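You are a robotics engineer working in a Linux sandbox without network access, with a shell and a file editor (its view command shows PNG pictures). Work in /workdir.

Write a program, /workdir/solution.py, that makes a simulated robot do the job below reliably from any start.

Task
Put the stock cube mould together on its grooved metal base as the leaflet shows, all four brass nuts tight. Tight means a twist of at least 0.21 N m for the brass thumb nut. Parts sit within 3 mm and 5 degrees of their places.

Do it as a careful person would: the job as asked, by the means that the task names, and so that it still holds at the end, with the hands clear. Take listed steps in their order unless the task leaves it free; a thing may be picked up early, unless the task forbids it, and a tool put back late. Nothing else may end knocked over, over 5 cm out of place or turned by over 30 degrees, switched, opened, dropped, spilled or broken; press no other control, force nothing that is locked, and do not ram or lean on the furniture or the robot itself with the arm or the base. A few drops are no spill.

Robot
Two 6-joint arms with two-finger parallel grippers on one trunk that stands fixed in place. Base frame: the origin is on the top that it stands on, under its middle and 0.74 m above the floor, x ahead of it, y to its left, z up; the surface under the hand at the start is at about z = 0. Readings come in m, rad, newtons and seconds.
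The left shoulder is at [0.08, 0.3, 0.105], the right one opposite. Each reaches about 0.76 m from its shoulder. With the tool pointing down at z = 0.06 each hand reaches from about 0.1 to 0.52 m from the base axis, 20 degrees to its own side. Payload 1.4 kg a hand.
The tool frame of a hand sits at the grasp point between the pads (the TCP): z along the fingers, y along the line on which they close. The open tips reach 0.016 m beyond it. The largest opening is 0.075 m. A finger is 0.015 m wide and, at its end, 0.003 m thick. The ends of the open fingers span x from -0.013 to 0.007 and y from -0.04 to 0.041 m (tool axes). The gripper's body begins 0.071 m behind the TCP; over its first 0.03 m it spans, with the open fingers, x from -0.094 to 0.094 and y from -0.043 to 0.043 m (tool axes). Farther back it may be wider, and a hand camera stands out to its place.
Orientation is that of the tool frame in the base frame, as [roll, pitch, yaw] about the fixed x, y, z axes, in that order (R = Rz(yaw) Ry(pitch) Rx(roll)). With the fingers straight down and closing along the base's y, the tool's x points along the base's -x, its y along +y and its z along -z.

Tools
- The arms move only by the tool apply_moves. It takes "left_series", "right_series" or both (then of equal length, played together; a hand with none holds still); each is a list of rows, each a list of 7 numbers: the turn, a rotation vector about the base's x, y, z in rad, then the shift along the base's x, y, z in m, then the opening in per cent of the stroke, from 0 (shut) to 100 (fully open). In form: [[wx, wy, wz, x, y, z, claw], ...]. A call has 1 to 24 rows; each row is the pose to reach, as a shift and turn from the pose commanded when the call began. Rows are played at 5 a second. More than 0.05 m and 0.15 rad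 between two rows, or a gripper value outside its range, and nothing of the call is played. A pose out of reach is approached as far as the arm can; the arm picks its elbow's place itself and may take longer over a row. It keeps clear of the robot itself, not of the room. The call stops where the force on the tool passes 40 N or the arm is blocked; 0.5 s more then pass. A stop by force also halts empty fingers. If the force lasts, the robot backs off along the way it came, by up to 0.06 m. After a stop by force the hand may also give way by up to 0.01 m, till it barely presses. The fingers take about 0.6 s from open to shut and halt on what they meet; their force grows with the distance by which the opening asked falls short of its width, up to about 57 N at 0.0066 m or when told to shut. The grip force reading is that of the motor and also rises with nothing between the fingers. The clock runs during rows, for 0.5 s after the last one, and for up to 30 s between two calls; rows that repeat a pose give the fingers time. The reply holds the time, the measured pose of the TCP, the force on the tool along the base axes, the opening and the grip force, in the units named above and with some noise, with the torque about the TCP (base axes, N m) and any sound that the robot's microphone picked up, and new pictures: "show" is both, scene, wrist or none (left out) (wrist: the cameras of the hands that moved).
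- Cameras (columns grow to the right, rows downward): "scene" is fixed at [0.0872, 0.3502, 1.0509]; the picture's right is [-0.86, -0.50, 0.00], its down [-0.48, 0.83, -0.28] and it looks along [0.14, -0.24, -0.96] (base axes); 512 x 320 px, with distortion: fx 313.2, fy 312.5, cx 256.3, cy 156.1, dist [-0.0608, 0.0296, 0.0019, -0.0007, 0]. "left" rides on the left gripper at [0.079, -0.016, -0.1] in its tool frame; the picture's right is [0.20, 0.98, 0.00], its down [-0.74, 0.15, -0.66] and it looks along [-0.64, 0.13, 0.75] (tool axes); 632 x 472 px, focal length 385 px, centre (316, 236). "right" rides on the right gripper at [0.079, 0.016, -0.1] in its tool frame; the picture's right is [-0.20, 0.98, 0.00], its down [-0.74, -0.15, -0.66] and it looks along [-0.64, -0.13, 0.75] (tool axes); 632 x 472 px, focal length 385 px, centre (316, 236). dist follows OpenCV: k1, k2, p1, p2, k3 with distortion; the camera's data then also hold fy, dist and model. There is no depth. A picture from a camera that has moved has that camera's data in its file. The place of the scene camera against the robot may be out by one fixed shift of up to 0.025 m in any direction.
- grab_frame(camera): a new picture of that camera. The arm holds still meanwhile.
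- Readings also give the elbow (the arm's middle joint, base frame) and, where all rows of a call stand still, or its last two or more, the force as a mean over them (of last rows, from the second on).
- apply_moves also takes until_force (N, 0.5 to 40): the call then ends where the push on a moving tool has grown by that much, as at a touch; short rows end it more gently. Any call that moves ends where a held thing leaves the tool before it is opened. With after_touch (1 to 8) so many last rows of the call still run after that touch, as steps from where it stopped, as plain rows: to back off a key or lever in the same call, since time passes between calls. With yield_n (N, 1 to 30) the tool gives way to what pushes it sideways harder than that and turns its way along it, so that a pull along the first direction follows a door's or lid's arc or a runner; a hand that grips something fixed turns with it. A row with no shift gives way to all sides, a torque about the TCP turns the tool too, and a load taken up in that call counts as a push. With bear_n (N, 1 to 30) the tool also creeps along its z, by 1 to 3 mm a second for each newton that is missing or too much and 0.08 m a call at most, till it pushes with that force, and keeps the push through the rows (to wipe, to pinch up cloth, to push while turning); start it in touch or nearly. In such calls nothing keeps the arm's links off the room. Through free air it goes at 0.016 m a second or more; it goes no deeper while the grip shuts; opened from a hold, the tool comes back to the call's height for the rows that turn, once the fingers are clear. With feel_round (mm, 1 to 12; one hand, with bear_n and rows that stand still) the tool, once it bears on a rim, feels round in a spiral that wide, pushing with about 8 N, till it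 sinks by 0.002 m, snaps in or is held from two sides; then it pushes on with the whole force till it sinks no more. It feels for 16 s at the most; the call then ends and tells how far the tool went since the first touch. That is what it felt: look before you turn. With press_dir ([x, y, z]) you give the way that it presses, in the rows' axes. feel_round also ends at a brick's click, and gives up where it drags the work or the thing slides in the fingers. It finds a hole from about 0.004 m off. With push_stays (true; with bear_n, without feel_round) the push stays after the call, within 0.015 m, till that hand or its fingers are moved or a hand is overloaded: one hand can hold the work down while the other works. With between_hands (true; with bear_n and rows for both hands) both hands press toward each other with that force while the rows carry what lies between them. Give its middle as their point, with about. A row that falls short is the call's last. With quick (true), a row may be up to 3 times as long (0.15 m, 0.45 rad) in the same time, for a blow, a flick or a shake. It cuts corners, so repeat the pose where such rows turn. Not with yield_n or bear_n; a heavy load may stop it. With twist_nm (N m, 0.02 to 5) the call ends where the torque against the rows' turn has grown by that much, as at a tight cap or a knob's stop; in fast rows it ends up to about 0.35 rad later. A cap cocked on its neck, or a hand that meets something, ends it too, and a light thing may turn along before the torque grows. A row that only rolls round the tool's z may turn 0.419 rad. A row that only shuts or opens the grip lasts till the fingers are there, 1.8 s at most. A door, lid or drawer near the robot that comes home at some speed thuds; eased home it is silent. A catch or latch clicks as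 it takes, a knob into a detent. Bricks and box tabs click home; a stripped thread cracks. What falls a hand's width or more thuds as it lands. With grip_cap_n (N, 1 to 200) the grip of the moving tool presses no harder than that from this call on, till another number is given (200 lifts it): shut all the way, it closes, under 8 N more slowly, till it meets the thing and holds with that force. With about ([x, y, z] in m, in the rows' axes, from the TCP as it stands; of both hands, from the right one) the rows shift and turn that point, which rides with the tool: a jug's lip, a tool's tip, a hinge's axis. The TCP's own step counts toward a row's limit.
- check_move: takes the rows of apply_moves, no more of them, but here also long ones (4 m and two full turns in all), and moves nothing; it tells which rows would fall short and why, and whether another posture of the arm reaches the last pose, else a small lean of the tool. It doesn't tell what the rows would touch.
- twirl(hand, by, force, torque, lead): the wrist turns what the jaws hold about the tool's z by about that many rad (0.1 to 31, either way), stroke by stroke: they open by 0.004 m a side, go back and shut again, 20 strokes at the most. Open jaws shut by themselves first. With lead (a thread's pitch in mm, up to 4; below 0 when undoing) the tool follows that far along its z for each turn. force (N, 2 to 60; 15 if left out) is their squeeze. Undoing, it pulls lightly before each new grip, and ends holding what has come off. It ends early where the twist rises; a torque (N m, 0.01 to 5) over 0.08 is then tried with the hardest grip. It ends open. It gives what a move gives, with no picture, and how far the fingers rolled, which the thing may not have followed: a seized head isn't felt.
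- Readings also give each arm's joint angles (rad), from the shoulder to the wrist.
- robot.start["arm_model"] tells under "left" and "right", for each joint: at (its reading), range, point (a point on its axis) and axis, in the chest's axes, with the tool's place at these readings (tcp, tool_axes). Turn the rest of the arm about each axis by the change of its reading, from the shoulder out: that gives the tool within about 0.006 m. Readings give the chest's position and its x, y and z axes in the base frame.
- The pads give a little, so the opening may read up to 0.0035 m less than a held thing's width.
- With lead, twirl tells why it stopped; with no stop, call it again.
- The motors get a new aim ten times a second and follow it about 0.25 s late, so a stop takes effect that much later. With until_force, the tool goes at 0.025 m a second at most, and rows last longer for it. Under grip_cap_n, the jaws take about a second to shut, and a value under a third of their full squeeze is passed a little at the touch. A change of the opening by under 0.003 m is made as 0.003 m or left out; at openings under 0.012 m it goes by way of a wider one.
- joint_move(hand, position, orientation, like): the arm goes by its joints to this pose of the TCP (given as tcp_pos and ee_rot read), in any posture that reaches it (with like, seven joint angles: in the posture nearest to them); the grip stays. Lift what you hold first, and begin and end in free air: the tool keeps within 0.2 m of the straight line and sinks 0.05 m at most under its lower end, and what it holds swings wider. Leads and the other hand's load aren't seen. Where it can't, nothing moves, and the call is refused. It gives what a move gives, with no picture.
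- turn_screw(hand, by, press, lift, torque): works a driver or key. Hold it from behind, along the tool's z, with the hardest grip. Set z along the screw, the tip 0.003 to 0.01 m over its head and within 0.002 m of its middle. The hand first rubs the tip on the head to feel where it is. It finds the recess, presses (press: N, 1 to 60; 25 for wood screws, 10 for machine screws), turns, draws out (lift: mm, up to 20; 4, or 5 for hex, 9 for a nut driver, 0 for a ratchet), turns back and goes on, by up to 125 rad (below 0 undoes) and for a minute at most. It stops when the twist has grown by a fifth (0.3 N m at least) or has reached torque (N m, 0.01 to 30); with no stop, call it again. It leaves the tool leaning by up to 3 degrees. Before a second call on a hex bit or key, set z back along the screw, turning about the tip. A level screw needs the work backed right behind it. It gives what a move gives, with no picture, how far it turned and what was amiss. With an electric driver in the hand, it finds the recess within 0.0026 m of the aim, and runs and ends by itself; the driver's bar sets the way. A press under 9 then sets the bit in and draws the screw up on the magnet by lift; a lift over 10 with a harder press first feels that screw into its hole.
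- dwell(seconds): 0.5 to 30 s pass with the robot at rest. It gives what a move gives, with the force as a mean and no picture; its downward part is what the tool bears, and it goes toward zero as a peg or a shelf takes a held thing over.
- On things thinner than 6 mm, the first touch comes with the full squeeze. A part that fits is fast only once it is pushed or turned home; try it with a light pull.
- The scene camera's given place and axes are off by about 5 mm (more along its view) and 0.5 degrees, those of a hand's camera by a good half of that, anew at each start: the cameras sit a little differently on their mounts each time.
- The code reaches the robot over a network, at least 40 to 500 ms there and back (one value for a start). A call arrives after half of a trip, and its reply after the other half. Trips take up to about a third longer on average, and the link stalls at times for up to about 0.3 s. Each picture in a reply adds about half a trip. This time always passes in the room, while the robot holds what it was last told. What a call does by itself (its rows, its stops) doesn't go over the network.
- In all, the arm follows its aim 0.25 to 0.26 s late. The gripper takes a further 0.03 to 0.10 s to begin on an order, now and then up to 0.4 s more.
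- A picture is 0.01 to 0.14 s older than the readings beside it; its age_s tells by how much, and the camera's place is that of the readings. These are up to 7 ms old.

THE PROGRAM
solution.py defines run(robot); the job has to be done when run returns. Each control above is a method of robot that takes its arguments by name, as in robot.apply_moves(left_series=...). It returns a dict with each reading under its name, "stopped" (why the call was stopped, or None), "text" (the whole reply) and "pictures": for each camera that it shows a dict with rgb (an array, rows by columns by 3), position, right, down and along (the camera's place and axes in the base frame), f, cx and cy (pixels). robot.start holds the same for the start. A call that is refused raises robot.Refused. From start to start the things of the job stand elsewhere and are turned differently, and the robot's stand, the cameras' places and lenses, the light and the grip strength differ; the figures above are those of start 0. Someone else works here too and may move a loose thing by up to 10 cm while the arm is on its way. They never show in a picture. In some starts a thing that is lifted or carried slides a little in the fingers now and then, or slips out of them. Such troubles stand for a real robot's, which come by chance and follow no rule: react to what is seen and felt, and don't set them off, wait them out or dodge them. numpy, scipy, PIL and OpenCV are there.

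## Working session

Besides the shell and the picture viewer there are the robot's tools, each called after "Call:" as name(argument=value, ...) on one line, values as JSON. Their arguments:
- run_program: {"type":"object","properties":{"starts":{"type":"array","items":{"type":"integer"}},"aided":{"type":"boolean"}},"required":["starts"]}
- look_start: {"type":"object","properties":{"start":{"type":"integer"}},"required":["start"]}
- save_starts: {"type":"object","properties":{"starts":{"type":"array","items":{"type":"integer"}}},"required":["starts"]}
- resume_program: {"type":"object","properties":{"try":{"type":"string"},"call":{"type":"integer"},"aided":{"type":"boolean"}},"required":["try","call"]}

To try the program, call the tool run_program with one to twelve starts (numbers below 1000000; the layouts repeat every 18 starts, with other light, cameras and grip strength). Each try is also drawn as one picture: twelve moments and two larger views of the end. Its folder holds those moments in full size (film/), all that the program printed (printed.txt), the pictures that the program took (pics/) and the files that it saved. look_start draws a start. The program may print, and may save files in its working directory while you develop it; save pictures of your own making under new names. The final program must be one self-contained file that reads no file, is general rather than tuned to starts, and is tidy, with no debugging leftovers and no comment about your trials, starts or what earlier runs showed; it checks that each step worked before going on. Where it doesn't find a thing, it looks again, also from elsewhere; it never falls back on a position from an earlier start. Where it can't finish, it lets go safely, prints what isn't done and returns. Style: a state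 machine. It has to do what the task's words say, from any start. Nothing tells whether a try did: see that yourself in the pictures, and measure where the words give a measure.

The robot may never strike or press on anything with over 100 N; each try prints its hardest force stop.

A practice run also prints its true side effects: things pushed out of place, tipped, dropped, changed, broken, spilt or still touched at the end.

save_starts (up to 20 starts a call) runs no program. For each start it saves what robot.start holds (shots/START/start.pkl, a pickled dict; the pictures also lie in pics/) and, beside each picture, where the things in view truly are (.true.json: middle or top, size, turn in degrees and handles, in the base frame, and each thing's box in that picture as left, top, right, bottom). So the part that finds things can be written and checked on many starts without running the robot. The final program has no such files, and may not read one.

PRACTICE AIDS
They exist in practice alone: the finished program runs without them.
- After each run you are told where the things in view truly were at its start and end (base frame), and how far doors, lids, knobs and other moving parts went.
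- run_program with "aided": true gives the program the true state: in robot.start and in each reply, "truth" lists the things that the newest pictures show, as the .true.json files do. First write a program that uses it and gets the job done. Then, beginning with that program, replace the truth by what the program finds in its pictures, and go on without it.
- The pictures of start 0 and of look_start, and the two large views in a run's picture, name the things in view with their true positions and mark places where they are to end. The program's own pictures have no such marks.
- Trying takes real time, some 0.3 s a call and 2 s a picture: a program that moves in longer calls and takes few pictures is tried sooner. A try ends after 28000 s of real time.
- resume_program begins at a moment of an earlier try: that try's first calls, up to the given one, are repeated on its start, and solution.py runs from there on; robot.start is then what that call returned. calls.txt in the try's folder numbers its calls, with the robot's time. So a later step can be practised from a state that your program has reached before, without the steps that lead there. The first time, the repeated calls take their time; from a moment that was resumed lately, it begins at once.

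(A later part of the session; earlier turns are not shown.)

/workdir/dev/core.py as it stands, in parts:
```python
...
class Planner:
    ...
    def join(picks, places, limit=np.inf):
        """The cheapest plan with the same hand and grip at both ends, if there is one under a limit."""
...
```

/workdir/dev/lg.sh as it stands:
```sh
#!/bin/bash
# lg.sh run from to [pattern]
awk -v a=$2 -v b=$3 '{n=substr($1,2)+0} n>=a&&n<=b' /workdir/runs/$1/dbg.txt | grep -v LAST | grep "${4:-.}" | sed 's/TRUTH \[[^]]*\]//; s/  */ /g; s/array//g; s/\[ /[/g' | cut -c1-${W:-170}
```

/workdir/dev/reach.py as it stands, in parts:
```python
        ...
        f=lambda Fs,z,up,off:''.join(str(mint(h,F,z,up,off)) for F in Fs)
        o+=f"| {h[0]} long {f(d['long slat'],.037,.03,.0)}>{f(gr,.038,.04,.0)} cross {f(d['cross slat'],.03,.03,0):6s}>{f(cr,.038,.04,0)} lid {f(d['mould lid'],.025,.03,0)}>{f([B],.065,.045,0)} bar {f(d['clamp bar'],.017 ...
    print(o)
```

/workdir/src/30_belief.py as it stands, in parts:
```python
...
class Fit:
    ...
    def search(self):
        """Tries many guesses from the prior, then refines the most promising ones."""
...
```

```bash
cd /workdir; for s in 108 110 112 122; do echo == $s; grep -E "HUNT|INJECT|PLAN|SETBACK|ABANDON|INSPECT" runs/025_start$s/dbg.txt | grep -v "held thing" | sed 's/array//g; s/  */ /g; s/\[ /[/g; s/TRUTH//; s/inbase.*//; s/cross slat/c/g; s/long slat/l/g; s/, .tilt.//; s/, .., /,/g' | tr -d "'()" | cut -c1-150 | awk '/INJECT/{f=1} f' | head -32; done
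```

```text
== 108
[39] INJECT l#10 swing 16
[61] HUNT l#10 [426.4 124.5] 89s mid [416.3 111.9 30. ] x [8.6 99.6 -0. ] z [-0. 0. 100.], base, False,  [0.416, 0.11, 0.03] 
[61] PLAN 0.42, left, l#11, 0.0, [0.,20.], seat,, [0., -15., 12.] 3.3s
[76] INJECT l#11 swing 7
[88] HUNT l#11 [312.5 291.7] 44s mid [310.2 313.3 18. ] x [43.4 90.1 0. ] z [0. 0. 100.], None, True,  [0.308, 0.312, 0.018] 
[89] PLAN 0.69, left, l#11, 0.0, [0.,20.], seat,, [0., -15., 12.] 9.1s
[115] INSPECT l#11 [0.2 0.4 0.3 -2. 0.7 -0.5]  [0.386, 0.113, 0.03] 
[116] PLAN 0.33, left, l#12, 0.0, [0.,20.], seat,, [0., 15., 12.] 1.7s
[127] INJECT l#12 swing 9
[145] HUNT l#12 [348.9 224.1] 53s mid [543.1 130.4 8.8] x [28.3 94.6 -15.5] z [82. -32.3 -47.3], None, False, 
[146] PLAN 0.69, left, l#13, 0.0, [0.,20.], seat,, [0., 45., 12.] 9.4s
[155] INJECT l#13 swing 6
[168] HUNT l#13 [240.9 379.3] 77s mid [274.3 328.3 22.4] x [99.7 -2.1 -7.5] z [-2.5 -99.8 -5.3], None, False,  [0.272, 0.327, 0.022] 
[168] PLAN None 6.6s
[168] SETBACK no way was found to bring a l to its place
[168] PLAN None 5.1s
[168] SETBACK no way was found to bring a l to its place
[168] PLAN None 4.5s
[168] SETBACK no way was found to bring a l to its place
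[168] PLAN None 3.4s
[168] SETBACK no way was found to bring a l to its place
[168] PLAN None 8.7s
[168] SETBACK no way was found to bring a l to its place
[168] ABANDON
[168] PLAN 0.7, left, c#12, 0.0, [-32.,19.], seat,, [-75.,20.] 1.3s
[177] INJECT c#12 swing 10
[193] HUNT c#12 [339.5 42.5] 73s mid [364.7 41. 41.8] x [98.8 -7.3 13.3] z [-13.5 -2.2 99.1], None, False,  [0.363, 0.039, 0.042] 
[193] PLAN 0.91, right, c#12, 0.2, [-32.,19.], seat,, [-75.,20.] 1.1s
[228] INSPECT c#12 [0.6 0.5 0.4 0.8 3.5 -2.6]  [0.365, 0.04, 0.034] 
[228] PLAN 0.7, left, c#13, 0.0, [-32.,19.], seat,, [-45.,20.] 1.9s
[241] INJECT c#13 swing 5
[253] HUNT c#13 [477.7 239.2] 35s mid [454.5 281.6 6.7] x [97.6 21. -6.5] z [21. -97.8 0. ], None, False,  [0.453, 0.28, 0.006] 
== 110
[144] INJECT c#17 swing 4
[156] HUNT c#17 [490.4 271.4] 63s mid [478.8 313.1 30.2] x [100. 1.6 0.3] z [-0.3 -0.5 100. ], None, False,  [0.467, 0.319, 0.03] 
[156] PLAN 1.71, left, c#19, 0.2, [-2.,19.], seat,, [-75.,20.] 1.1s
[169] INJECT c#19 swing 5
[182] HUNT c#19 [501.5 236.4] 108s mid [607.4 327. 11.5] x [-98.7 6.1 15.1] z [6.2 99.8 0.5], None, False,  [0.595, 0.333, 0.012] 
[182] PLAN 2.31, left, c#18, 0.2, [-2.,19.], seat,, [-75.,20.] 1.7s
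[195] INJECT c#18 trace 4
[200] PLAN 3.12, left, c#14, 0.2, [-2.,19.], seat,, [-75.,20.] 1.5s
[209] INJECT c#14 swing 4
[213] PLAN 3.78, left, c#15, 0.1, [-32.,19.], seat,, [-75.,20.] 1.0s
[225] INJECT c#15 swing 9
[230] PLAN 4.32, left, c#17, 0.6, [-2.,19.], seat,, [-75.,20.] 3.2s
[286] SETBACK the c doesnt go home
[290] SETBACK the c isnt where it was
[290] ABANDON
[291] PLAN 1.21, left, c#14, 0.2, [-2.,19.], seat,, [-75.,20.] 0.4s
[308] INJECT c#14 swing 8
[325] HUNT c#14 [401.5 5.6] 27s mid [390.5 -24.2 34. ] x [-100. 0.1 0. ] z [0. 0. 100.], base, False,  [0.382, -0.019, 0.034] 
[325] PLAN 0.55, right, lid#1, 0.3, [0.,16.], seat,, [0.,41.] 0.2s
[337] INJECT lid#1 trace 3
[352] HUNT lid#1 [431.6 -190.6] 37s mid [442. -186. 6.5] x [5. 99.9 0. ] z [0. 0. 100.], None, True,  [0.435, -0.181, 0.018] 
[352] PLAN 0.9, right, lid#1, 0.3, [0.,16.], seat,, [0.,41.] 0.2s
[363] SETBACK the lid isnt where it was
[375] HUNT lid#1 [462.2 -170. ] 37s mid [439.9 -187.5 6.5] x [3.9 99.9 0. ] z [0. 0. 100.], None, True,  [0.433, -0.182, 0.018] 
[375] PLAN 1.49, right, lid#1, 0.6, [0.,16.], seat,, [0.,41.] 0.1s
[482] SETBACK the lid doesnt go home
[484] PLAN 2.03, right, lid#1, 0.6, [0.,16.], seat,, [0.,41.] 0.1s
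[577] SETBACK the lid doesnt go home
[579] PLAN 3.31, right, lid#1, 0.6, [0.,16.], seat,, [0.,41.] 0.2s
[673] SETBACK the lid doesnt go home
[675] PLAN 2.25, right, lid#1, 0.6, [0.,16.], RELAY,, [170., 90., 0.] 1.9s
== 112
[149] INJECT c#14 trace 2
[164] HUNT c#14 [435.8 114. ] 82s mid [443.6 112.1 21. ] x [99.9 5.1 0. ] z [-0. -0. 100.], cross rack, False,  [0.446, 0.117, 0.021] 
[164] PLAN 2.89, left, c#17, 0.6, [-32.,19.], seat,, [-75.,20.] 3.7s
[175] INJECT c#17 swing 11
[189] HUNT c#17 [411.2 -114.2] 87s mid [416.8 126.1 40.7] x [-88.9 -42.3 17.7] z [-45.8 79.9 -38.9], None, False,  [0.446, 0.116, 0.021] 
[189] PLAN 3.49, left, c#19, 0.6, [-32.,19.], seat,, [-75.,20.] 3.7s
[200] INJECT c#19 swing 9
[204] PLAN 3.88, left, c#18, 0.6, [-32.,19.], seat,, [-75.,20.] 0.7s
[215] INJECT c#18 swing 11
[219] PLAN 3.54, left, c#16, 0.0, [-2.,19.], RELAY,, [0., 15., 7.] 3.0s
[252] INSPECT c#16 [-0. -0. -0.3 3.7 -0.6 1.1]  [0.238, 0.205, 0.021] 
[252] PLAN 1.93, right, c#16, 0.3, [-32.,19.], seat,, [-75.,20.] 2.2s
[271] INJECT c#16 trace 2
[276] PLAN 4.9, right, c#14, 0.6, [-2.,19.], seat,, [-75.,20.] 6.9s
[336] SETBACK the c isnt where it was
[336] ABANDON
[337] PLAN 2.78, left, c#14, 0.6, [-32.,19.], seat,, [-75.,20.] 0.2s
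[349] INJECT c#14 swing 8
[363] HUNT c#14 [453.7 -85.2] 44s mid [369.4 -153.5 34.1] x [-99.4 10.8 -0. ] z [-0. 0. 100.], base, False,  [0.374, -0.149, 0.037] 
[363] PLAN 0.31, right, lid#1, 0.0, [0.,16.], seat,, [0.,41.] 0.1s
[378] INJECT lid#1 trace 2
[391] HUNT lid#1 [411.2 -315.7] 54s mid [428.1 -335.9 6.5] x [-25.3 96.8 0. ] z [0. 0. 100.], None, True,  [0.435, -0.331, 0.018] 
[391] PLAN 0.36, right, lid#1, 0.0, [0.,16.], seat,, [0.,41.] 0.2s
[515] SETBACK the lid doesnt go home
[517] PLAN 1.16, right, lid#1, 0.0, [0.,16.], seat,, [0.,41.] 0.1s
[547] SETBACK the lid isnt where it was
[549] PLAN 2.19, right, lid#1, 0.0, [0.,16.], seat,, [0.,41.] 0.2s
[564] SETBACK the lid isnt where it was
[566] PLAN 2.84, right, lid#1, 0.0, [0.,16.], seat,, [0.,41.] 0.2s
[594] SETBACK the base isnt where it was
[620] SETBACK a base is still missing
[620] ABANDON
== 122
[134] INJECT c#14 trace 2
[147] HUNT c#14 [443.9 331.8] 58s mid [448.1 350.5 20.8] x [100. 1.6 0. ] z [-0. 0. 100.], cross rack, False,  [0.451, 0.346, 0.021] 
[147] PLAN 1.19, left, c#19, 0.1, [-2.,19.], seat,, [-75.,20.] 0.9s
[162] INJECT c#19 swing 7
[175] HUNT c#19 [394.6 242.6] 68s mid [431.4 268. 14. ] x [74.7 -66.5 0. ] z [0. 0. 100.], None, True,  [0.435, 0.264, 0.014] 
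[175] PLAN 1.38, left, c#19, 0.0, [-2.,19.], seat,, [-75.,20.] 3.3s
[203] INSPECT c#19 [-0.1 0.6 0.1 -0. 0.1 1.3]  [0.228, 0.166, 0.034] 
[203] PLAN 0.76, left, c#14, 0.0, [-2.,19.], seat,, [-45.,20.] 0.9s
[235] INSPECT c#14 [0. 0.2 0.2 3.1 -0.1 3.3]  [0.258, 0.172, 0.034] 
[235] PLAN 0.75, left, c#15, 0.1, [-2.,19.], seat,, [-15.,20.] 2.0s
[244] INJECT c#15 swing 4
[256] HUNT c#15 [437.3 327.4] 78s mid [438.4 374.5 30.4] x [99.9 -4. 0.1] z [-0.2 -2.7 100. ], None, False,  [0.442, 0.37, 0.03] 
[256] PLAN 1.05, left, c#18, 0.1, [-2.,19.], seat,, [-15.,20.] 1.6s
[265] INJECT c#18 swing 11
[281] HUNT c#18 [261.3 163. ] 32s mid [369.2 332.8 66.7] x [29.1 90.5 -31.2] z [95.7 -27.9 8.2], None, False, 
[281] PLAN 1.72, left, c#17, 0.0, [-2.,19.], seat,, [-15.,20.] 0.3s
[292] INJECT c#17 swing 7
[296] PLAN 2.07, left, c#16, 0.0, [-2.,19.], seat,, [-15.,20.] 0.5s
[303] INJECT c#16 trace 4
[308] PLAN 3.01, left, c#15, 0.0, [28.,19.], seat,, [-15.,20.] 0.5s
[357] SETBACK the c doesnt go home
[361] SETBACK the c isnt where it was
[366] PLAN 0.98, left, c#18, 0.1, [-52.,14.], RELAY, SIDE,[380. , 60. , 2.5] 44.8s
[368] SETBACK the c isnt where it was
[368] ABANDON
[369] PLAN 0.65, left, lid#1, 0.5, [0.,16.], seat,, [0.,41.] 0.1s
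[381] INJECT lid#1 swing 13
[400] HUNT lid#1 [298.3 86.3] 19s False
[406] HUNT lid#1 [322. -6.] 13s mid [319.1 34.1 43.7] x [-84.2 35.9 40.4] z [37.3 -15.5 91.5], None, False,  [0.323, 0.029, 0.054] 
[406] PLAN 1.11, left, lid#1, 0.4, [0.,16.], seat,, [0.,41.] 0.1s
[524] SETBACK the lid doesnt go home
[526] PLAN 1.84, left, lid#1, 0.4, [0.,16.], seat,, [0.,41.] 0.1s
```

```bash
cd /workdir; cat > dev/hs.py <<'EOF'
import re,glob,sys
for d in sorted(glob.glob('/workdir/runs/'+sys.argv[1])):
    c=[]
    for l in open(d+'/dbg.txt'):
        if ' cand ' in l:
            w=l.split(); ms=[x.split(':') for x in w[5:w.index('mid')]]; ev=sum(int(a)*(float(b)-.45) for a,b in ms); c.append((float(w[2]),round(ev),w[4],' '.join(w[5:w.index('mid')])))
        elif ' HUNT ' in l:
            b=max(c); m=re.search(r'mid \[([^]]*)\] x \[([^]]*)\] z \[([^]]*)\]',l); t=re.search(r'TRUTH \[([^]]*)\].*tilt (\d+)',l)
            print(d[-3:],l.split()[0],re.search(r'HUNT (\w\w)',l)[1],'%.0f'%b[0],*b[1:],'|',m and 'z%s zz%s'%(m[1].split()[2],m[3].split()[2]),t and 'T%s/%s'%(t[1].split()[2],t[2])); c=[]
EOF
python3 dev/hs.py '025*'
```

```text
108 [61] lo 212 211 0.61 157:0.87 224:0.82 156:0.85 | z30. zz100. T0.03/0
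108 [88] lo 329 328 0.71 229:0.89 238:0.92 251:0.91 | z18. zz100. T0.018/0
108 [145] lo 106 106 0.58 57:0.51 140:0.91 148:0.71 | z8.8 zz-47.3 None
108 [168] lo 323 324 0.66 285:0.90 243:0.80 222:0.95 | z22.4 zz-5.3 T0.022/93
108 [193] cr 167 168 0.46 178:0.79 181:0.79 143:0.77 | z41.8 zz99.1 T0.042/8
108 [253] cr 283 283 0.71 211:0.90 198:0.94 202:0.90 | z6.7 zz0. T0.006/90
108 [282] cr 193 192 0.56 174:0.88 109:0.95 150:0.87 | z19. zz15.6 T0.019/81
109 [59] lo 225 226 0.53 218:0.82 207:0.83 152:0.89 | z30. zz100. T0.03/7
109 [89] lo 214 213 0.43 211:0.84 216:0.85 176:0.70 | z36.6 zz100. T0.038/0
109 [139] lo 253 253 0.53 192:0.84 191:0.88 228:0.87 | z25.1 zz100. T0.025/8
109 [161] lo 332 330 0.65 226:0.88 287:0.90 248:0.87 | z18. zz100. T0.018/0
109 [205] lo 237 237 0.50 191:0.85 181:0.88 193:0.88 | z25.3 zz100. T0.025/10
109 [220] lo 241 240 0.52 165:0.88 231:0.88 156:0.90 | z25.3 zz100. T0.025/10
109 [234] lo 223 224 0.52 153:0.86 229:0.88 156:0.85 | z25.4 zz100. T0.025/10
109 [250] lo 231 232 0.52 179:0.84 166:0.87 215:0.88 | z25.4 zz100. T0.025/9
109 [266] lo 256 258 0.54 216:0.90 179:0.87 208:0.86 | z25.4 zz100. T0.025/9
109 [281] lo 232 232 0.48 153:0.83 169:0.89 226:0.89 | z25.5 zz100. T0.025/9
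110 [156] cr 274 274 0.64 186:0.92 188:0.95 192:0.93 | z30.2 zz100. T0.03/0
110 [182] cr 240 239 0.61 186:0.96 190:0.82 151:0.94 | z11.5 zz0.5 T0.012/90
110 [325] cr 121 121 0.31 141:0.57 127:0.88 120:0.86 | z34. zz100. T0.034/0
110 [352] li 234 233 0.68 186:0.88 178:0.87 186:0.87 | z6.5 zz100. T0.018/0
110 [375] li 253 254 0.67 195:0.88 188:0.89 209:0.87 | z6.5 zz100. T0.018/0
111 [56] li 199 197 0.61 195:0.87 181:0.82 180:0.72 | z19.2 zz99.4 T0.03/6
111 [131] ba 245 244 0.70 194:0.94 174:0.91 173:0.85 | z6. zz100. T0.006/0
111 [159] ba 227 227 0.65 165:0.89 183:0.85 181:0.90 | z39. zz100. T0.039/0
111 [222] nu 93 93 0.60 84:0.86 85:0.74 86:0.84 | z8.6 zz-100. T0.008/180
111 [246] nu 103 103 0.74 85:0.79 84:0.89 84:0.89 | z8. zz100. T0.008/0
111 [300] nu 102 102 0.70 85:0.83 84:0.87 83:0.87 | z8. zz100. T0.008/0
111 [361] nu 0 45 0.06 67:0.94 18:0.97 6:0.98 | None None
111 [375] nu 0 16 0.19 60:0.47 46:0.55 62:0.61 | None None
111 [383] nu 109 110 0.70 85:0.89 85:0.85 85:0.90 | z9. zz-99.9 T0.008/180
112 [164] cr 182 182 0.47 133:0.88 133:0.94 133:0.90 | z21. zz100. T0.021/0
112 [189] cr 47 47 0.61 99:0.60 14:0.64 128:0.68 | z40.7 zz-38.9 T0.021/0
112 [363] cr 94 95 0.43 99:0.56 106:0.75 133:0.84 | z34.1 zz100. T0.037/3
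112 [391] li 213 212 0.60 175:0.84 178:0.82 190:0.86 | z6.5 zz100. T0.018/0
113 [56] lo 207 208 0.46 147:0.85 199:0.88 164:0.84 | z25.1 zz100. T0.025/0
113 [79] lo 305 306 0.58 235:0.86 234:0.88 253:0.88 | z35. zz98.2 T0.034/11
113 [126] lo 333 332 0.67 262:0.87 293:0.90 244:0.82 | z20.4 zz-5.2 T0.02/92
113 [177] lo 42 43 0.43 32:0.67 49:0.56 126:0.69 | z32. zz23. None
113 [244] lo 195 198 0.49 261:0.80 199:0.82 272:0.57 | z3.7 zz0.1 T0.003/90
113 [250] lo 142 141 0.64 229:0.65 169:0.82 118:0.73 | z-2.7 zz-61.6 None
113 [289] cr 42 42 0.41 120:0.80 0:0.00 0:0.00 | z33. zz35.7 T0.021/0
113 [318] cr 17 18 0.43 93:0.64 0:0.00 0:0.00 | z41.2 zz-37.9 T0.021/0
113 [407] cr 194 195 0.47 187:0.86 167:0.71 187:0.85 | z26. zz10. T0.026/83
114 [59] lo 204 205 0.59 248:0.81 100:0.84 166:0.91 | z-0.3 zz-45.6 None
114 [84] lo 293 293 0.53 211:0.91 228:0.94 192:0.89 | z23.3 zz1.3 T0.023/90
114 [141] lo 233 234 0.37 221:0.88 183:0.91 141:0.84 | z25.2 zz100. T0.025/0
114 [166] lo 277 277 0.49 207:0.90 218:0.90 219:0.84 | z25.2 zz100. T0.025/0
114 [223] lo 330 331 0.61 224:0.93 231:0.85 274:0.93 | z22.5 zz0.9 T0.023/90
114 [304] cr 27 28 0.30 0:0.00 124:0.71 34:0.32 | z28.1 zz99.2 None
114 [337] cr 201 200 0.64 179:0.82 195:0.80 168:0.84 | z2.3 zz0.2 T0.003/90
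114 [438] cr 220 219 0.67 184:0.93 132:0.87 154:0.94 | z8. zz0. T0.008/90
114 [516] cr 173 174 0.53 175:0.79 143:0.89 139:0.82 | z47.8 zz100. T0.048/0
114 [524] cr 235 235 0.60 190:0.84 186:0.87 197:0.87 | z7.3 zz1.4 T0.008/90
115 [104] ba 255 254 0.76 161:0.92 186:0.94 178:0.94 | z11.9 zz3. T0.012/90
115 [135] ba 230 228 0.71 194:0.86 184:0.89 158:0.88 | z18.1 zz95.9 T0.018/165
119 [64] li 254 253 0.66 200:0.87 214:0.85 204:0.86 | z6.5 zz100. T0.018/0
119 [142] ba 243 243 0.78 188:0.92 194:0.89 145:0.93 | z6. zz100. T0.006/0
119 [167] ba 249 248 0.78 174:0.88 182:0.93 179:0.93 | z6. zz100. T0.006/180
119 [296] nu 74 73 0.56 20:0.88 66:0.93 84:0.84 | z30.5 zz91.4 T0.031/24
119 [409] nu 107 106 0.58 71:0.90 85:0.88 82:0.91 | z30.5 zz89.9 T0.031/24
119 [526] nu 106 106 0.71 84:0.88 85:0.89 84:0.84 | z8. zz100. T0.008/0
119 [586] nu 114 114 0.68 84:0.86 84:0.94 83:0.91 | z8. zz100. None
119 [619] nu 99 100 0.61 86:0.80 83:0.89 85:0.84 | z8.8 zz-100. None
119 [657] nu 94 94 0.72 85:0.79 85:0.84 85:0.82 | z8. zz100. None
121 [54] nu 91 91 0.65 65:0.90 56:0.88 84:0.90 | z8. zz100. None
121 [85] nu 104 103 0.48 86:0.82 86:0.86 84:0.88 | z8.2 zz-100. T0.008/180
121 [157] nu 108 108 0.67 85:0.89 85:0.89 85:0.84 | z12.6 zz53.4 T0.013/56
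121 [167] nu 0 17 0.10 76:0.67 0:0.00 0:0.00 | None None
121 [176] nu 118 117 0.66 85:0.90 85:0.92 85:0.91 | z8. zz100. T0.008/0
121 [186] nu 105 105 0.54 85:0.88 86:0.82 85:0.88 | z8.8 zz-99.7 None
121 [199] nu 45 45 0.47 0:0.00 16:0.99 84:0.88 | z8. zz100. T0.013/56
122 [147] cr 180 181 0.44 132:0.93 131:0.89 131:0.91 | z20.8 zz100. T0.021/0
122 [175] cr 199 201 0.61 166:0.84 152:0.87 176:0.86 | z14. zz100. T0.014/0
122 [256] cr 233 233 0.58 163:0.90 194:0.86 186:0.88 | z30.4 zz100. T0.03/0
122 [281] cr 106 106 0.60 189:0.72 133:0.85 5:0.74 | z66.7 zz8.2 None
122 [400] li 0 58 0.46 206:0.47 175:0.70 198:0.50 | None None
122 [406] li 212 211 0.61 177:0.86 194:0.87 157:0.81 | z43.7 zz91.5 T0.054/24
123 [62] nu 105 106 0.47 85:0.86 85:0.87 84:0.87 | z8. zz100. None
123 [90] nu 37 37 0.38 85:0.62 0:0.00 85:0.71 | z8. zz100. None
123 [152] nu 106 106 0.74 83:0.89 85:0.84 85:0.88 | z9.1 zz-100. T0.008/180
123 [158] nu 64 64 0.63 84:0.82 85:0.82 3:0.97 | z8. zz100. None
123 [165] nu 106 106 0.48 84:0.88 85:0.89 84:0.84 | z8.7 zz-100. None
123 [171] nu 70 70 0.53 81:0.71 85:0.74 85:0.74 | z16.1 zz-78.8 T0.014/90
```

```bash
cd /workdir; grep -n "SETBACK" runs/025_start114/dbg.txt | cut -c1-110 | head -18; echo; W=200 dev/lg.sh 025_start114 84 125 | grep -v -e cand -e POOR -e "rel " | tail -n +7; echo; W=200 dev/lg.sh 025_start114 166 212 | grep -v -e cand -e POOR -e "rel " | tail -n +7
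```

```text
98:[41] SETBACK a held thing left the tool
148:[70] SETBACK a held thing left the tool
247:[130] SETBACK the long slat isn't where it was
291:[152] SETBACK a held thing left the tool
340:[176] SETBACK a held thing left the tool
438:[240] SETBACK right arm: stopped in row 1 (right hand): the force on the tool passed its limit at 42 N (th
456:[254] SETBACK right arm: stopped in row 1 (right hand): the force on the tool passed its limit at 43 N (th
479:[271] SETBACK the fingers didn't close on the long slat as they should
489:[275] SETBACK the long slat isn't where it was
497:[276] SETBACK no way was found to bring a long slat to its place
503:[276] SETBACK no way was found to bring a long slat to its place
509:[276] SETBACK no way was found to bring a long slat to its place
532:[289] SETBACK a held thing left the tool
596:[324] SETBACK a held thing left the tool
656:[352] SETBACK a held thing left the tool
670:[359] SETBACK the cross slat isn't where it was
678:[360] SETBACK right arm: stopped in row 8 (right hand): the force on the tool passed its limit at 84 N (th
710:[378] SETBACK a held thing left the tool

[84] HUNT long slat#12 [199.4 -7. ] 40s ('mid [311.8 -94.5 23.3] x [-91.5 40.3 0.1] z [-40.3 -91.5 1.3]', None, False, ' inbase [-88.4 -78.5 23. ] yaw 156.0 tilt 90 [0.02, 0.025]')
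[84] STATE choose 462s
[84] STATE consider 462s
[84] PLAN (3.64, 'left', 'long slat#12', 'tilt', 0.4, ([-60., 2., 18.]), 'seat', 'SIDE', '', ([0., -45., 12.])) 22.3s
[84] STATE pick 484s
[85] travel left [-1.7 -1.6 0.2 -5.6 4.5 0.1]
[86] obs l OK l81:0.89 1.5s F [-0.2 -0.1 1.3] op 48.9
[87] go [2.5 -0.3 0.5 1.6 -0.9 1.3] F [3.3 -3.9 0.6]
[88] obs l OK l110:0.91 1.3s F [3.2 -3.7 1.2] op 48.9
[89] go [-0.9 1.8 -1.9 8.2 4.8 -2.4] F [0.6 -2.7 4. ]
[90] obs l OK l111:0.88 0.5s F [-0.2 -0.7 6.1] op 48.9
[92] settle 2 [-0.9 1.4 -1.8 7.8 6.4 -4.4]
[93] obs l OK l111:0.88 0.4s F [-0.2 1.8 3.7] op 48.9
[96] settle 3 [-0.9 1.5 -2. 13. 9.6 -4.5]
[97] open 0 -> 0.0348 51.1 F [0.8 -2. 5.1] T [-20. 80. -40.]
[97] STATE consider 515s
[97] PLAN (1.45, 'right', 'long slat#12', 'tilt', 0.0, ([60., 0., 20.]), 'seat', '', 'MEET', ([0., -45., 12.])) 1.6s
[97] STATE hand_over 516s
[98] go [5.4 -7.2 24.4 -50.9 -34.5 -0.2] F [-1.5 3.7 -0.9]
[99] obs l OK l84:0.88 2.2s F [-2.4 3.7 -0.5] op 34.8
[100] travel left [-0.8 -0.4 1.7 -4.7 -3.9 -1.8]
[101] obs l OK l84:0.84 2.4s F [2. -0.6 0.6] op 34.8
[103] travel right [-2. 1. 0.6 10.8 -4.8 -8. ]
[104] obs r OK l133:0.86 3.2s F [0.5 0.5 0.9] op 18.0
[105] go [-1.2 -0.9 1.1 6.2 -3.3 5.8] F [0.2 0. 1.5]
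[106] obs r OK l141:0.84 3.4s F [-0.6 0.9 0.8] op 18.0
[107] go [-0.4 0.2 -0.3 -3.8 -1.2 4.9] F [-0.5 -0.7 0.4]
[108] obs r OK l144:0.88 2.2s F [-0.4 0.6 0.4] op 18.0
[109] open 0 -> 0.0042 50.8 F [-1.9 -0.7 -0.1] T [60. -60. 10.]
[111] open 0.048799999999999996 -> 0.0489 0.0 F [2.2 -1.5 0.6] T [60. -20. 0.]
[112] go [1. 1.3 -0.6 3.9 -1.9 4.8] F [-0.6 0. -1.4]
[114] travel left [2.9 6.3 -1.2 -186.6 38. 9.4]
[114] STATE carry 577s
[115] obs r OK l74:0.88 0.6s F [-0.4 -1. -0.1] op 4.2
[117] travel right [0.2 2.2 0.2 8.4 -3. -4.1]
[118] obs r OK b291:0.84 l74:0.85 2.3s F [0.1 -0.4 1. ] op 4.2
[118] STATE fit 596s
[119] go [0.2 -0.3 -0.6 2.4 -2.9 1.3] F [1.1 -0.7 2. ]
[120] obs r OK b251:0.83 l74:0.86 2.0s F [-0.1 -0.2 1.1] op 4.2
[121] trace [-0.4 -0.2 -0.8 1.9 -4.5 0.8] F [-2.8 -0.4 1. ] T [-20. -80. 30.] inbase [0.8 45. 30. ] yaw -89.0 tilt 0 [0.012, 0.048] 
[122] obs r OK b235:0.84 l53:0.76 | b234:0.86 l54:0.78 2.9s F [-1.8 0.1 1.1] op 4.2
[122] STATE release 614s
[124] open 0.018 -> 0.0183 0.1 F [-3.1 -0.1 -0.5] T [0. -30. 0.]
[125] go [0. 0.2 1.1 0.9 -9. 2.2] F [-0.3 0.7 -1.1]
[125] STATE inspect 618s

[166] HUNT long slat#13 [139.4 -4.5] 32s ('mid [141.3 -9.4 25.2] x [27. 96.3 -0. ] z [0. 0. 100.]', 'long rack', False, ' inbase [-178.4 -247.9 25. ] yaw -106.0 tilt 0 [0.007, 0.043]')
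[166] STATE choose 838s
[166] STATE consider 838s
[166] PLAN (1.24, 'left', 'long slat#10', 'tilt', 0.6, ([-30., 0., 20.]), 'seat', '', '', ([0., -15., 12.])) 1.6s
[166] STATE pick 840s
[167] travel left [2.2 -1.9 1.2 -6.2 -3.9 -1.4]
[168] obs l OK l481:0.74 l144:0.82 | l481:0.74 l144:0.82 3.5s F [-0.7 -0.6 1.4] op 18.3
[168] recount 481:0.74 457:0.38 452:0.40 -> 0.74
[169] go [0. 0.2 -1. 2.8 -2.3 2.2] F [-0.8 0.4 1.7]
[170] obs l OK l509:0.75 l146:0.77 | l509:0.75 l146:0.78 4.3s F [-0.1 -0.2 0.7] op 18.3
[171] go [0.2 0.1 -0.1 2.5 2.2 -4.2] F [0. 1.4 0.9]
[172] obs l OK l437:0.69 l124:0.81 | l434:0.67 l124:0.77 4.8s F [0.8 0.8 0.8] op 18.3
[173] open 0 -> 0.0042 50.9 F [-0.2 1. 0.6] T [30. 30. -20.]
[173] STATE carry 870s
[174] go [-0.6 -0.5 -0.4 -4.2 6. 1.2] F [1.5 -1.6 -2. ]
[175] obs l OK l71:0.81 2.9s F [-0.4 -0.1 -0.5] op 4.2
[175] INJECT long slat#10 swing 12
[176] SETBACK a held thing left the tool
[176] STATE recover 881s
[177] open 0 -> 0.0 37.4 F [0.4 -1. 1.1] T [30. -30. -30.]
[177] FORGET long slat#10 [408.2 -184.8 112. ]
[179] open 0.014 -> 0.0141 0.1 F [0.1 -1.2 0.3] T [60. 50. 20.]
[179] STATE choose 883s
[179] STATE consider 883s
[179] PLAN (1.36, 'left', 'long slat#13', 'tilt', 0.6, ([0., 0., 20.]), 'seat', '', '', ([0., 45., 12.])) 2.4s
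[179] STATE pick 886s
[180] travel left [-0.8 -0.5 2.1 0.3 -5.7 -1.5]
[181] obs l OK l289:0.73 l130:0.85 | l289:0.74 l130:0.85 4.6s F [1.2 -1. 0.5] op 18.0
[181] recount 289:0.74 303:0.27 291:0.25 -> 0.74
[182] go [1. 0.2 -0.3 0.3 -0.6 1.3] F [0. 0.1 1.5]
[183] obs l OK l297:0.75 l134:0.88 | l297:0.75 l134:0.88 4.9s F [0.4 0.6 1.4] op 18.0
[184] go [1. -0.9 0.6 -1. -0.7 1.6] F [1.2 0.8 2. ]
[185] obs l OK l293:0.71 l152:0.86 | l293:0.72 l152:0.86 2.7s F [0.4 1.1 2. ] op 18.0
[186] open 0 -> 0.0042 50.6 F [0.5 -0.5 0.6] T [10. 20. 0.]
[186] STATE carry 910s
[187] go [-0.4 -0.2 1.3 -8.6 -0.6 -4.8] F [-0.8 -0.2 -1.2]
[188] obs l OK l92:0.77 | l92:0.77 2.5s F [-0.7 0. -1.3] op 4.2
[189] travel left [2.8 1. -1.4 8.9 3.7 2.4]
[190] obs l OK b425:0.68 l92:0.83 | b426:0.69 l92:0.87 3.3s F [1.1 -1.8 0.8] op 4.2
[190] STATE fit 926s
[191] go [1.8 0.3 0.7 -5.5 1.6 2.5] F [4.6 -5.4 0.7]
[192] obs l OK b414:0.62 l92:0.73 | b414:0.62 l92:0.74 | b409:0.62 l88:0.64 | b416:0.62 l92:0.73 | b414:0.62 l92:0.73 8.4s F [2.4 -4.6 1.3] op 4.2
[195] settle 3 [1. -2.9 2.6 -2.7 -3.9 -5.1]
[196] obs l OK b442:0.62 l92:0.85 | b442:0.62 l92:0.89 | b443:0.62 l92:0.89 | b440:0.63 l92:0.85 | b441:0.62 l92:0.85 15.6s F [2.3 -2.9 -0.3] op 4.2
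[199] settle 3 [-1.6 1.3 1. -0.2 -1.6 -4.4]
[200] obs l OK b426:0.62 l92:0.80 | b428:0.62 l92:0.84 | b427:0.61 l93:0.86 | b430:0.62 l92:0.80 | b425:0.62 l92:0.80 7.7s F [-0.3 0.9 0.8] op 4.2
[203] settle 3 [-0.5 0.5 -3. 15.3 -1.6 -0. ]
[204] trace [-0.9 -0.1 -0.4 -0. 4.1 -1.2] F [2.6 -3.7 1.4] T [-40. -30. -10.] inbase [-0.8 -45. 30. ] yaw -89.0 tilt 0 [0.012, 0.048] 
[205] obs l OK b412:0.63 l59:0.75 | b413:0.63 l59:0.84 | b412:0.63 l60:0.84 | b413:0.62 l59:0.75 | b413:0.63 l59:0.75 10.0s F [2.6 -2.8 1.2] op 4.2
[205] STATE release 1002s
[207] open 0.018 -> 0.0183 0.2 F [0.7 -0.9 -1.1] T [-40. -60. -30.]
[208] go [-1. 1.4 -3.9 8. 6.1 0.5] F [-2.9 4.8 -1.1]
[208] STATE inspect 1009s
[209] obs l OK b584:0.73 l128:0.89 | b585:0.73 l128:0.89 5.0s F [-1.1 3.6 -0.8] op 18.3
[209] INSPECT long slat#13 [-0. 0.4 -0.1 2.1 -1.6 1.4] inbase [-0.8 -45. 30. ] yaw -89.0 tilt 0 [0.012, 0.048]
[209] STATE progress 1016s
[209] STATE choose 1016s
[209] STATE search 1016s
[212] travel left [2.4 6.3 -0.9 -208.3 40.6 -4.5]
```

```bash
cd /workdir && ls && wc -l src/*.py && ls dev && cat src/80_job.py
```

```text
dev
pics
runs
shots
solution.py
src
start0
   124 src/00_head.py
   249 src/10_shapes.py
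   125 src/20_picture.py
   355 src/30_belief.py
   365 src/40_arm.py
   116 src/50_table.py
    97 src/55_hunt.py
   242 src/60_plan.py
   404 src/70_bench.py
   131 src/74_fit.py
    78 src/76_screw.py
   181 src/80_job.py
  2467 total
__pycache__
a.png
b.png
bar.pkl
bar.png
base.pkl
base.png
bench.py
build.py
core.py
crack.pkl
crack.png
db.py
dbg.py
drop.py
drops.py
dv.py
ed.py
exp.py
ext.py
f1.py
fitarm.py
geo.py
h_left.png
h_scene.png
hs.py
ins.py
kin.py
lay.py
lg.sh
lid.pkl
lid.png
lrack.pkl
lrack.png
m0.png
m1.png
meet.py
mk.sh
mkbench.py
mont.py
montage.py
nf.py
pb.py
pd.py
pf.py
pg.py
ph.py
pl.py
pr.py
pr2.py
probe.py
prof.py
reach.py
rec.py
rp.py
smoke.py
src_020
src_022
sv.py
t1.py
t2.py
t3.py
t4.py
t5.py
t6.py
t7.py
t8.py
t9.py
truths.py
tw.py
u1.py
u2.py
u3.py
u4.py
u5.py
u6.py
v1.py
v2.py
vis.py


# ----------------------------------------------------------------------------------------------
# The job
# ----------------------------------------------------------------------------------------------

# Sweeps of the hands (radius and spin), each of which shows the table from another side.
SWEEPS = ((0.22, 0.0), (0.2, -1.4), (0.14, 0.0), (0.2, 1.4))
PATIENCE = 10
# Where the machine goes on to when one of its last states fails.
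WAY_OUT = {"give_up": "set_down", "set_down": "clear", "clear": "report"}


class Job:
    """The state machine. Each state is a method that gives the name of the next one."""

    def __init__(self, robot):
        self.robot, self.bench = robot, Bench(robot)
        self.state = "survey"
        self.kind = self.wanted = self.plan = self.fitting = self.trouble = None
        self.detours, self.sweeps = 0, 0
        self.rounds = collections.Counter()

    def run(self):
        while self.state:
            try:
                self.state = getattr(self, self.state)()
            except (Setback, self.robot.Refused) as trouble:
                print(f"{self.state}: {trouble}")
                self.trouble, self.detours = trouble, self.detours + 1
                self.state = WAY_OUT.get(self.state, "give_up" if self.detours > PATIENCE else "recover")

    def survey(self):
        for hand in self.bench.hands:
            hand.calibrate(self.robot.start["pictures"][hand.side])
        self.bench.glance(self.robot.start["pictures"]["scene"])
        self.bench.sweep()
        for kind in self.bench.missing():
            self.bench.visit_hints(kind)
        return "choose"

    def choose(self):
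        """Finds the step that is due. A part that stays missing waits, as the others of its kind may be hiding it."""
        bench = self.bench
        self.kind = next((kind for kind in LEAFLET if bench.open_seats(kind)), None)
        needed = [bench.base] if bench.held() or not self.kind else [bench.base, *(part.root() for part in bench.things[self.kind])]
        self.wanted = next((thing.kind for thing in needed if thing.local is None), None)
        if self.wanted == "base" or self.wanted and (self.detours < 3 or not self.at_hand()):
            return "search"
        return "consider" if self.kind else "screw"

    def at_hand(self):
        return [part for part in self.bench.belief.known(self.kind) if part not in self.bench.seated(self.kind)]

    def search(self):
        bench = self.bench
        bench.park()
        bench.glance(self.robot.grab_frame(camera="scene")["pictures"]["scene"])
        bench.visit_hints(self.wanted)
        if self.wanted in bench.missing():
            self.sweeps += 1
            bench.sweep(*SWEEPS[(self.sweeps - 1) % len(SWEEPS)])
            bench.visit_hints(self.wanted)
        if self.wanted in bench.missing():
            raise Setback(f"a {self.wanted} is still missing")
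        return "choose"

    def consider(self):
        """Plans the next move. What is held comes first, then what lies loose on the base."""
        bench, held = self.bench, self.bench.held()
        parts = [held] if held else self.at_hand()
        parts = [part for part in parts if covers(bench.base.shape, bench.base.pose(), part.pose())] or parts
        seats = sorted(bench.open_seats(self.kind), key=lambda seat: -apart(where(seat), parts[0].root().pose()))
        seats = [seat for seat in seats if astray(parts[0], seat)[0] < 0.014] or seats
        plan = parts[0].kind == self.kind and bench.planner.plan(parts, seats[:1] if self.kind.endswith("slat") else seats)
        self.plan = plan or held and bench.planner.aside(held)
        if not self.plan:
            raise Setback(f"no way was found to bring a {self.kind} to its place")
        self.fitting = Fitting(bench, self.plan)
        if not held:
            return "pick"
        return "carry" if self.plan.meeting is None else "hand_over"

    def pick(self):
        self.bench.pick(self.plan)
        return "consider" if self.plan.grip in SIDE_GRIPS[self.kind] else "carry"

    def hand_over(self):
        self.bench.hand_over(self.plan)
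        return "carry"

    def carry(self):
        if not self.fitting.interlocked():
            self.fitting.carry()
        return "fit"

    def fit(self):
        self.fitting.fit()
        return "release"

    def release(self):
        self.fitting.release()
        return "inspect"

    def inspect(self):
        self.fitting.inspect()
        if self.plan.target.seat:
            return "progress"
        self.detours += 1
        return "give_up" if self.detours > PATIENCE else "choose"

    def screw(self):
        """Goes round the nuts three times: to run them down, to tighten them, and to make sure that they stayed tight."""
        nut = min(self.bench.seated("nut"), key=lambda nut: (self.rounds[nut], nut.pose()[1, 3]))
        if self.rounds[nut] == 3:
            return "clear"
        if self.rounds[nut] == 0:
            Screwing(self.bench, nut).run_down()
        else:
            Screwing(self.bench, nut).tighten()
        self.rounds[nut] += 1
        return "progress"

    def progress(self):
        self.detours = 0
        self.bench.planner.mishaps.clear()
        return "choose"

    def recover(self):
        bench = self.bench
        bench.planner.mishaps += [(hand, hand.pose()) for hand in bench.unparked]
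        if bench.held() and self.fitting.interlocked():
            return "release"
        if isinstance(self.trouble, Lost) and self.trouble.part is bench.held():
            self.trouble.part.loosen(2 * SLIPPED)
        elif isinstance(self.trouble, Lost):
            bench.forget(self.trouble.part)
        for hand in bench.unparked:
            bench.retreat(hand)
        return "choose"

    def give_up(self):
        """Puts a part that is still held into a rack or onto the table."""
        bench = self.bench
        if bench.held() and not self.fitting.interlocked():
            for hand in bench.unparked:
                bench.retreat(hand)
            bench.park()
            plan = bench.held() and bench.planner.aside(bench.held())
            if not plan:
                return "set_down"
            self.fitting = Fitting(bench, plan)
            self.fitting.carry()
            self.fitting.fit()
        if bench.held():
            self.fitting.release()
        return "clear"

    def set_down(self):
        """Lowers a part that couldn't be put away until it touches something."""
        if part := self.bench.held():
            hand = part.parent
            hand.go(raised(hand.pose(), -apply(hand.pose(), hand.loaded_points())[:, 2].min()), 0.005, until_force=6)
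        return "clear"

    def clear(self):
        for hand in self.bench.unparked:
            hand.held = None
            self.bench.retreat(hand)
        self.bench.park()
        return "report"

    def report(self):
        undone = [f"{count} x {kind} not in place" for kind in LEAFLET if (count := len(self.bench.open_seats(kind)))]
        if loose := sum(self.rounds[nut] < 2 for nut in self.bench.things["nut"]):
            undone.append(f"{loose} x nut not tight")
        print("Not done: " + ", ".join(undone) if undone else "The mould is together and its four nuts are tight.")


def run(robot):
    Job(robot).run()
```

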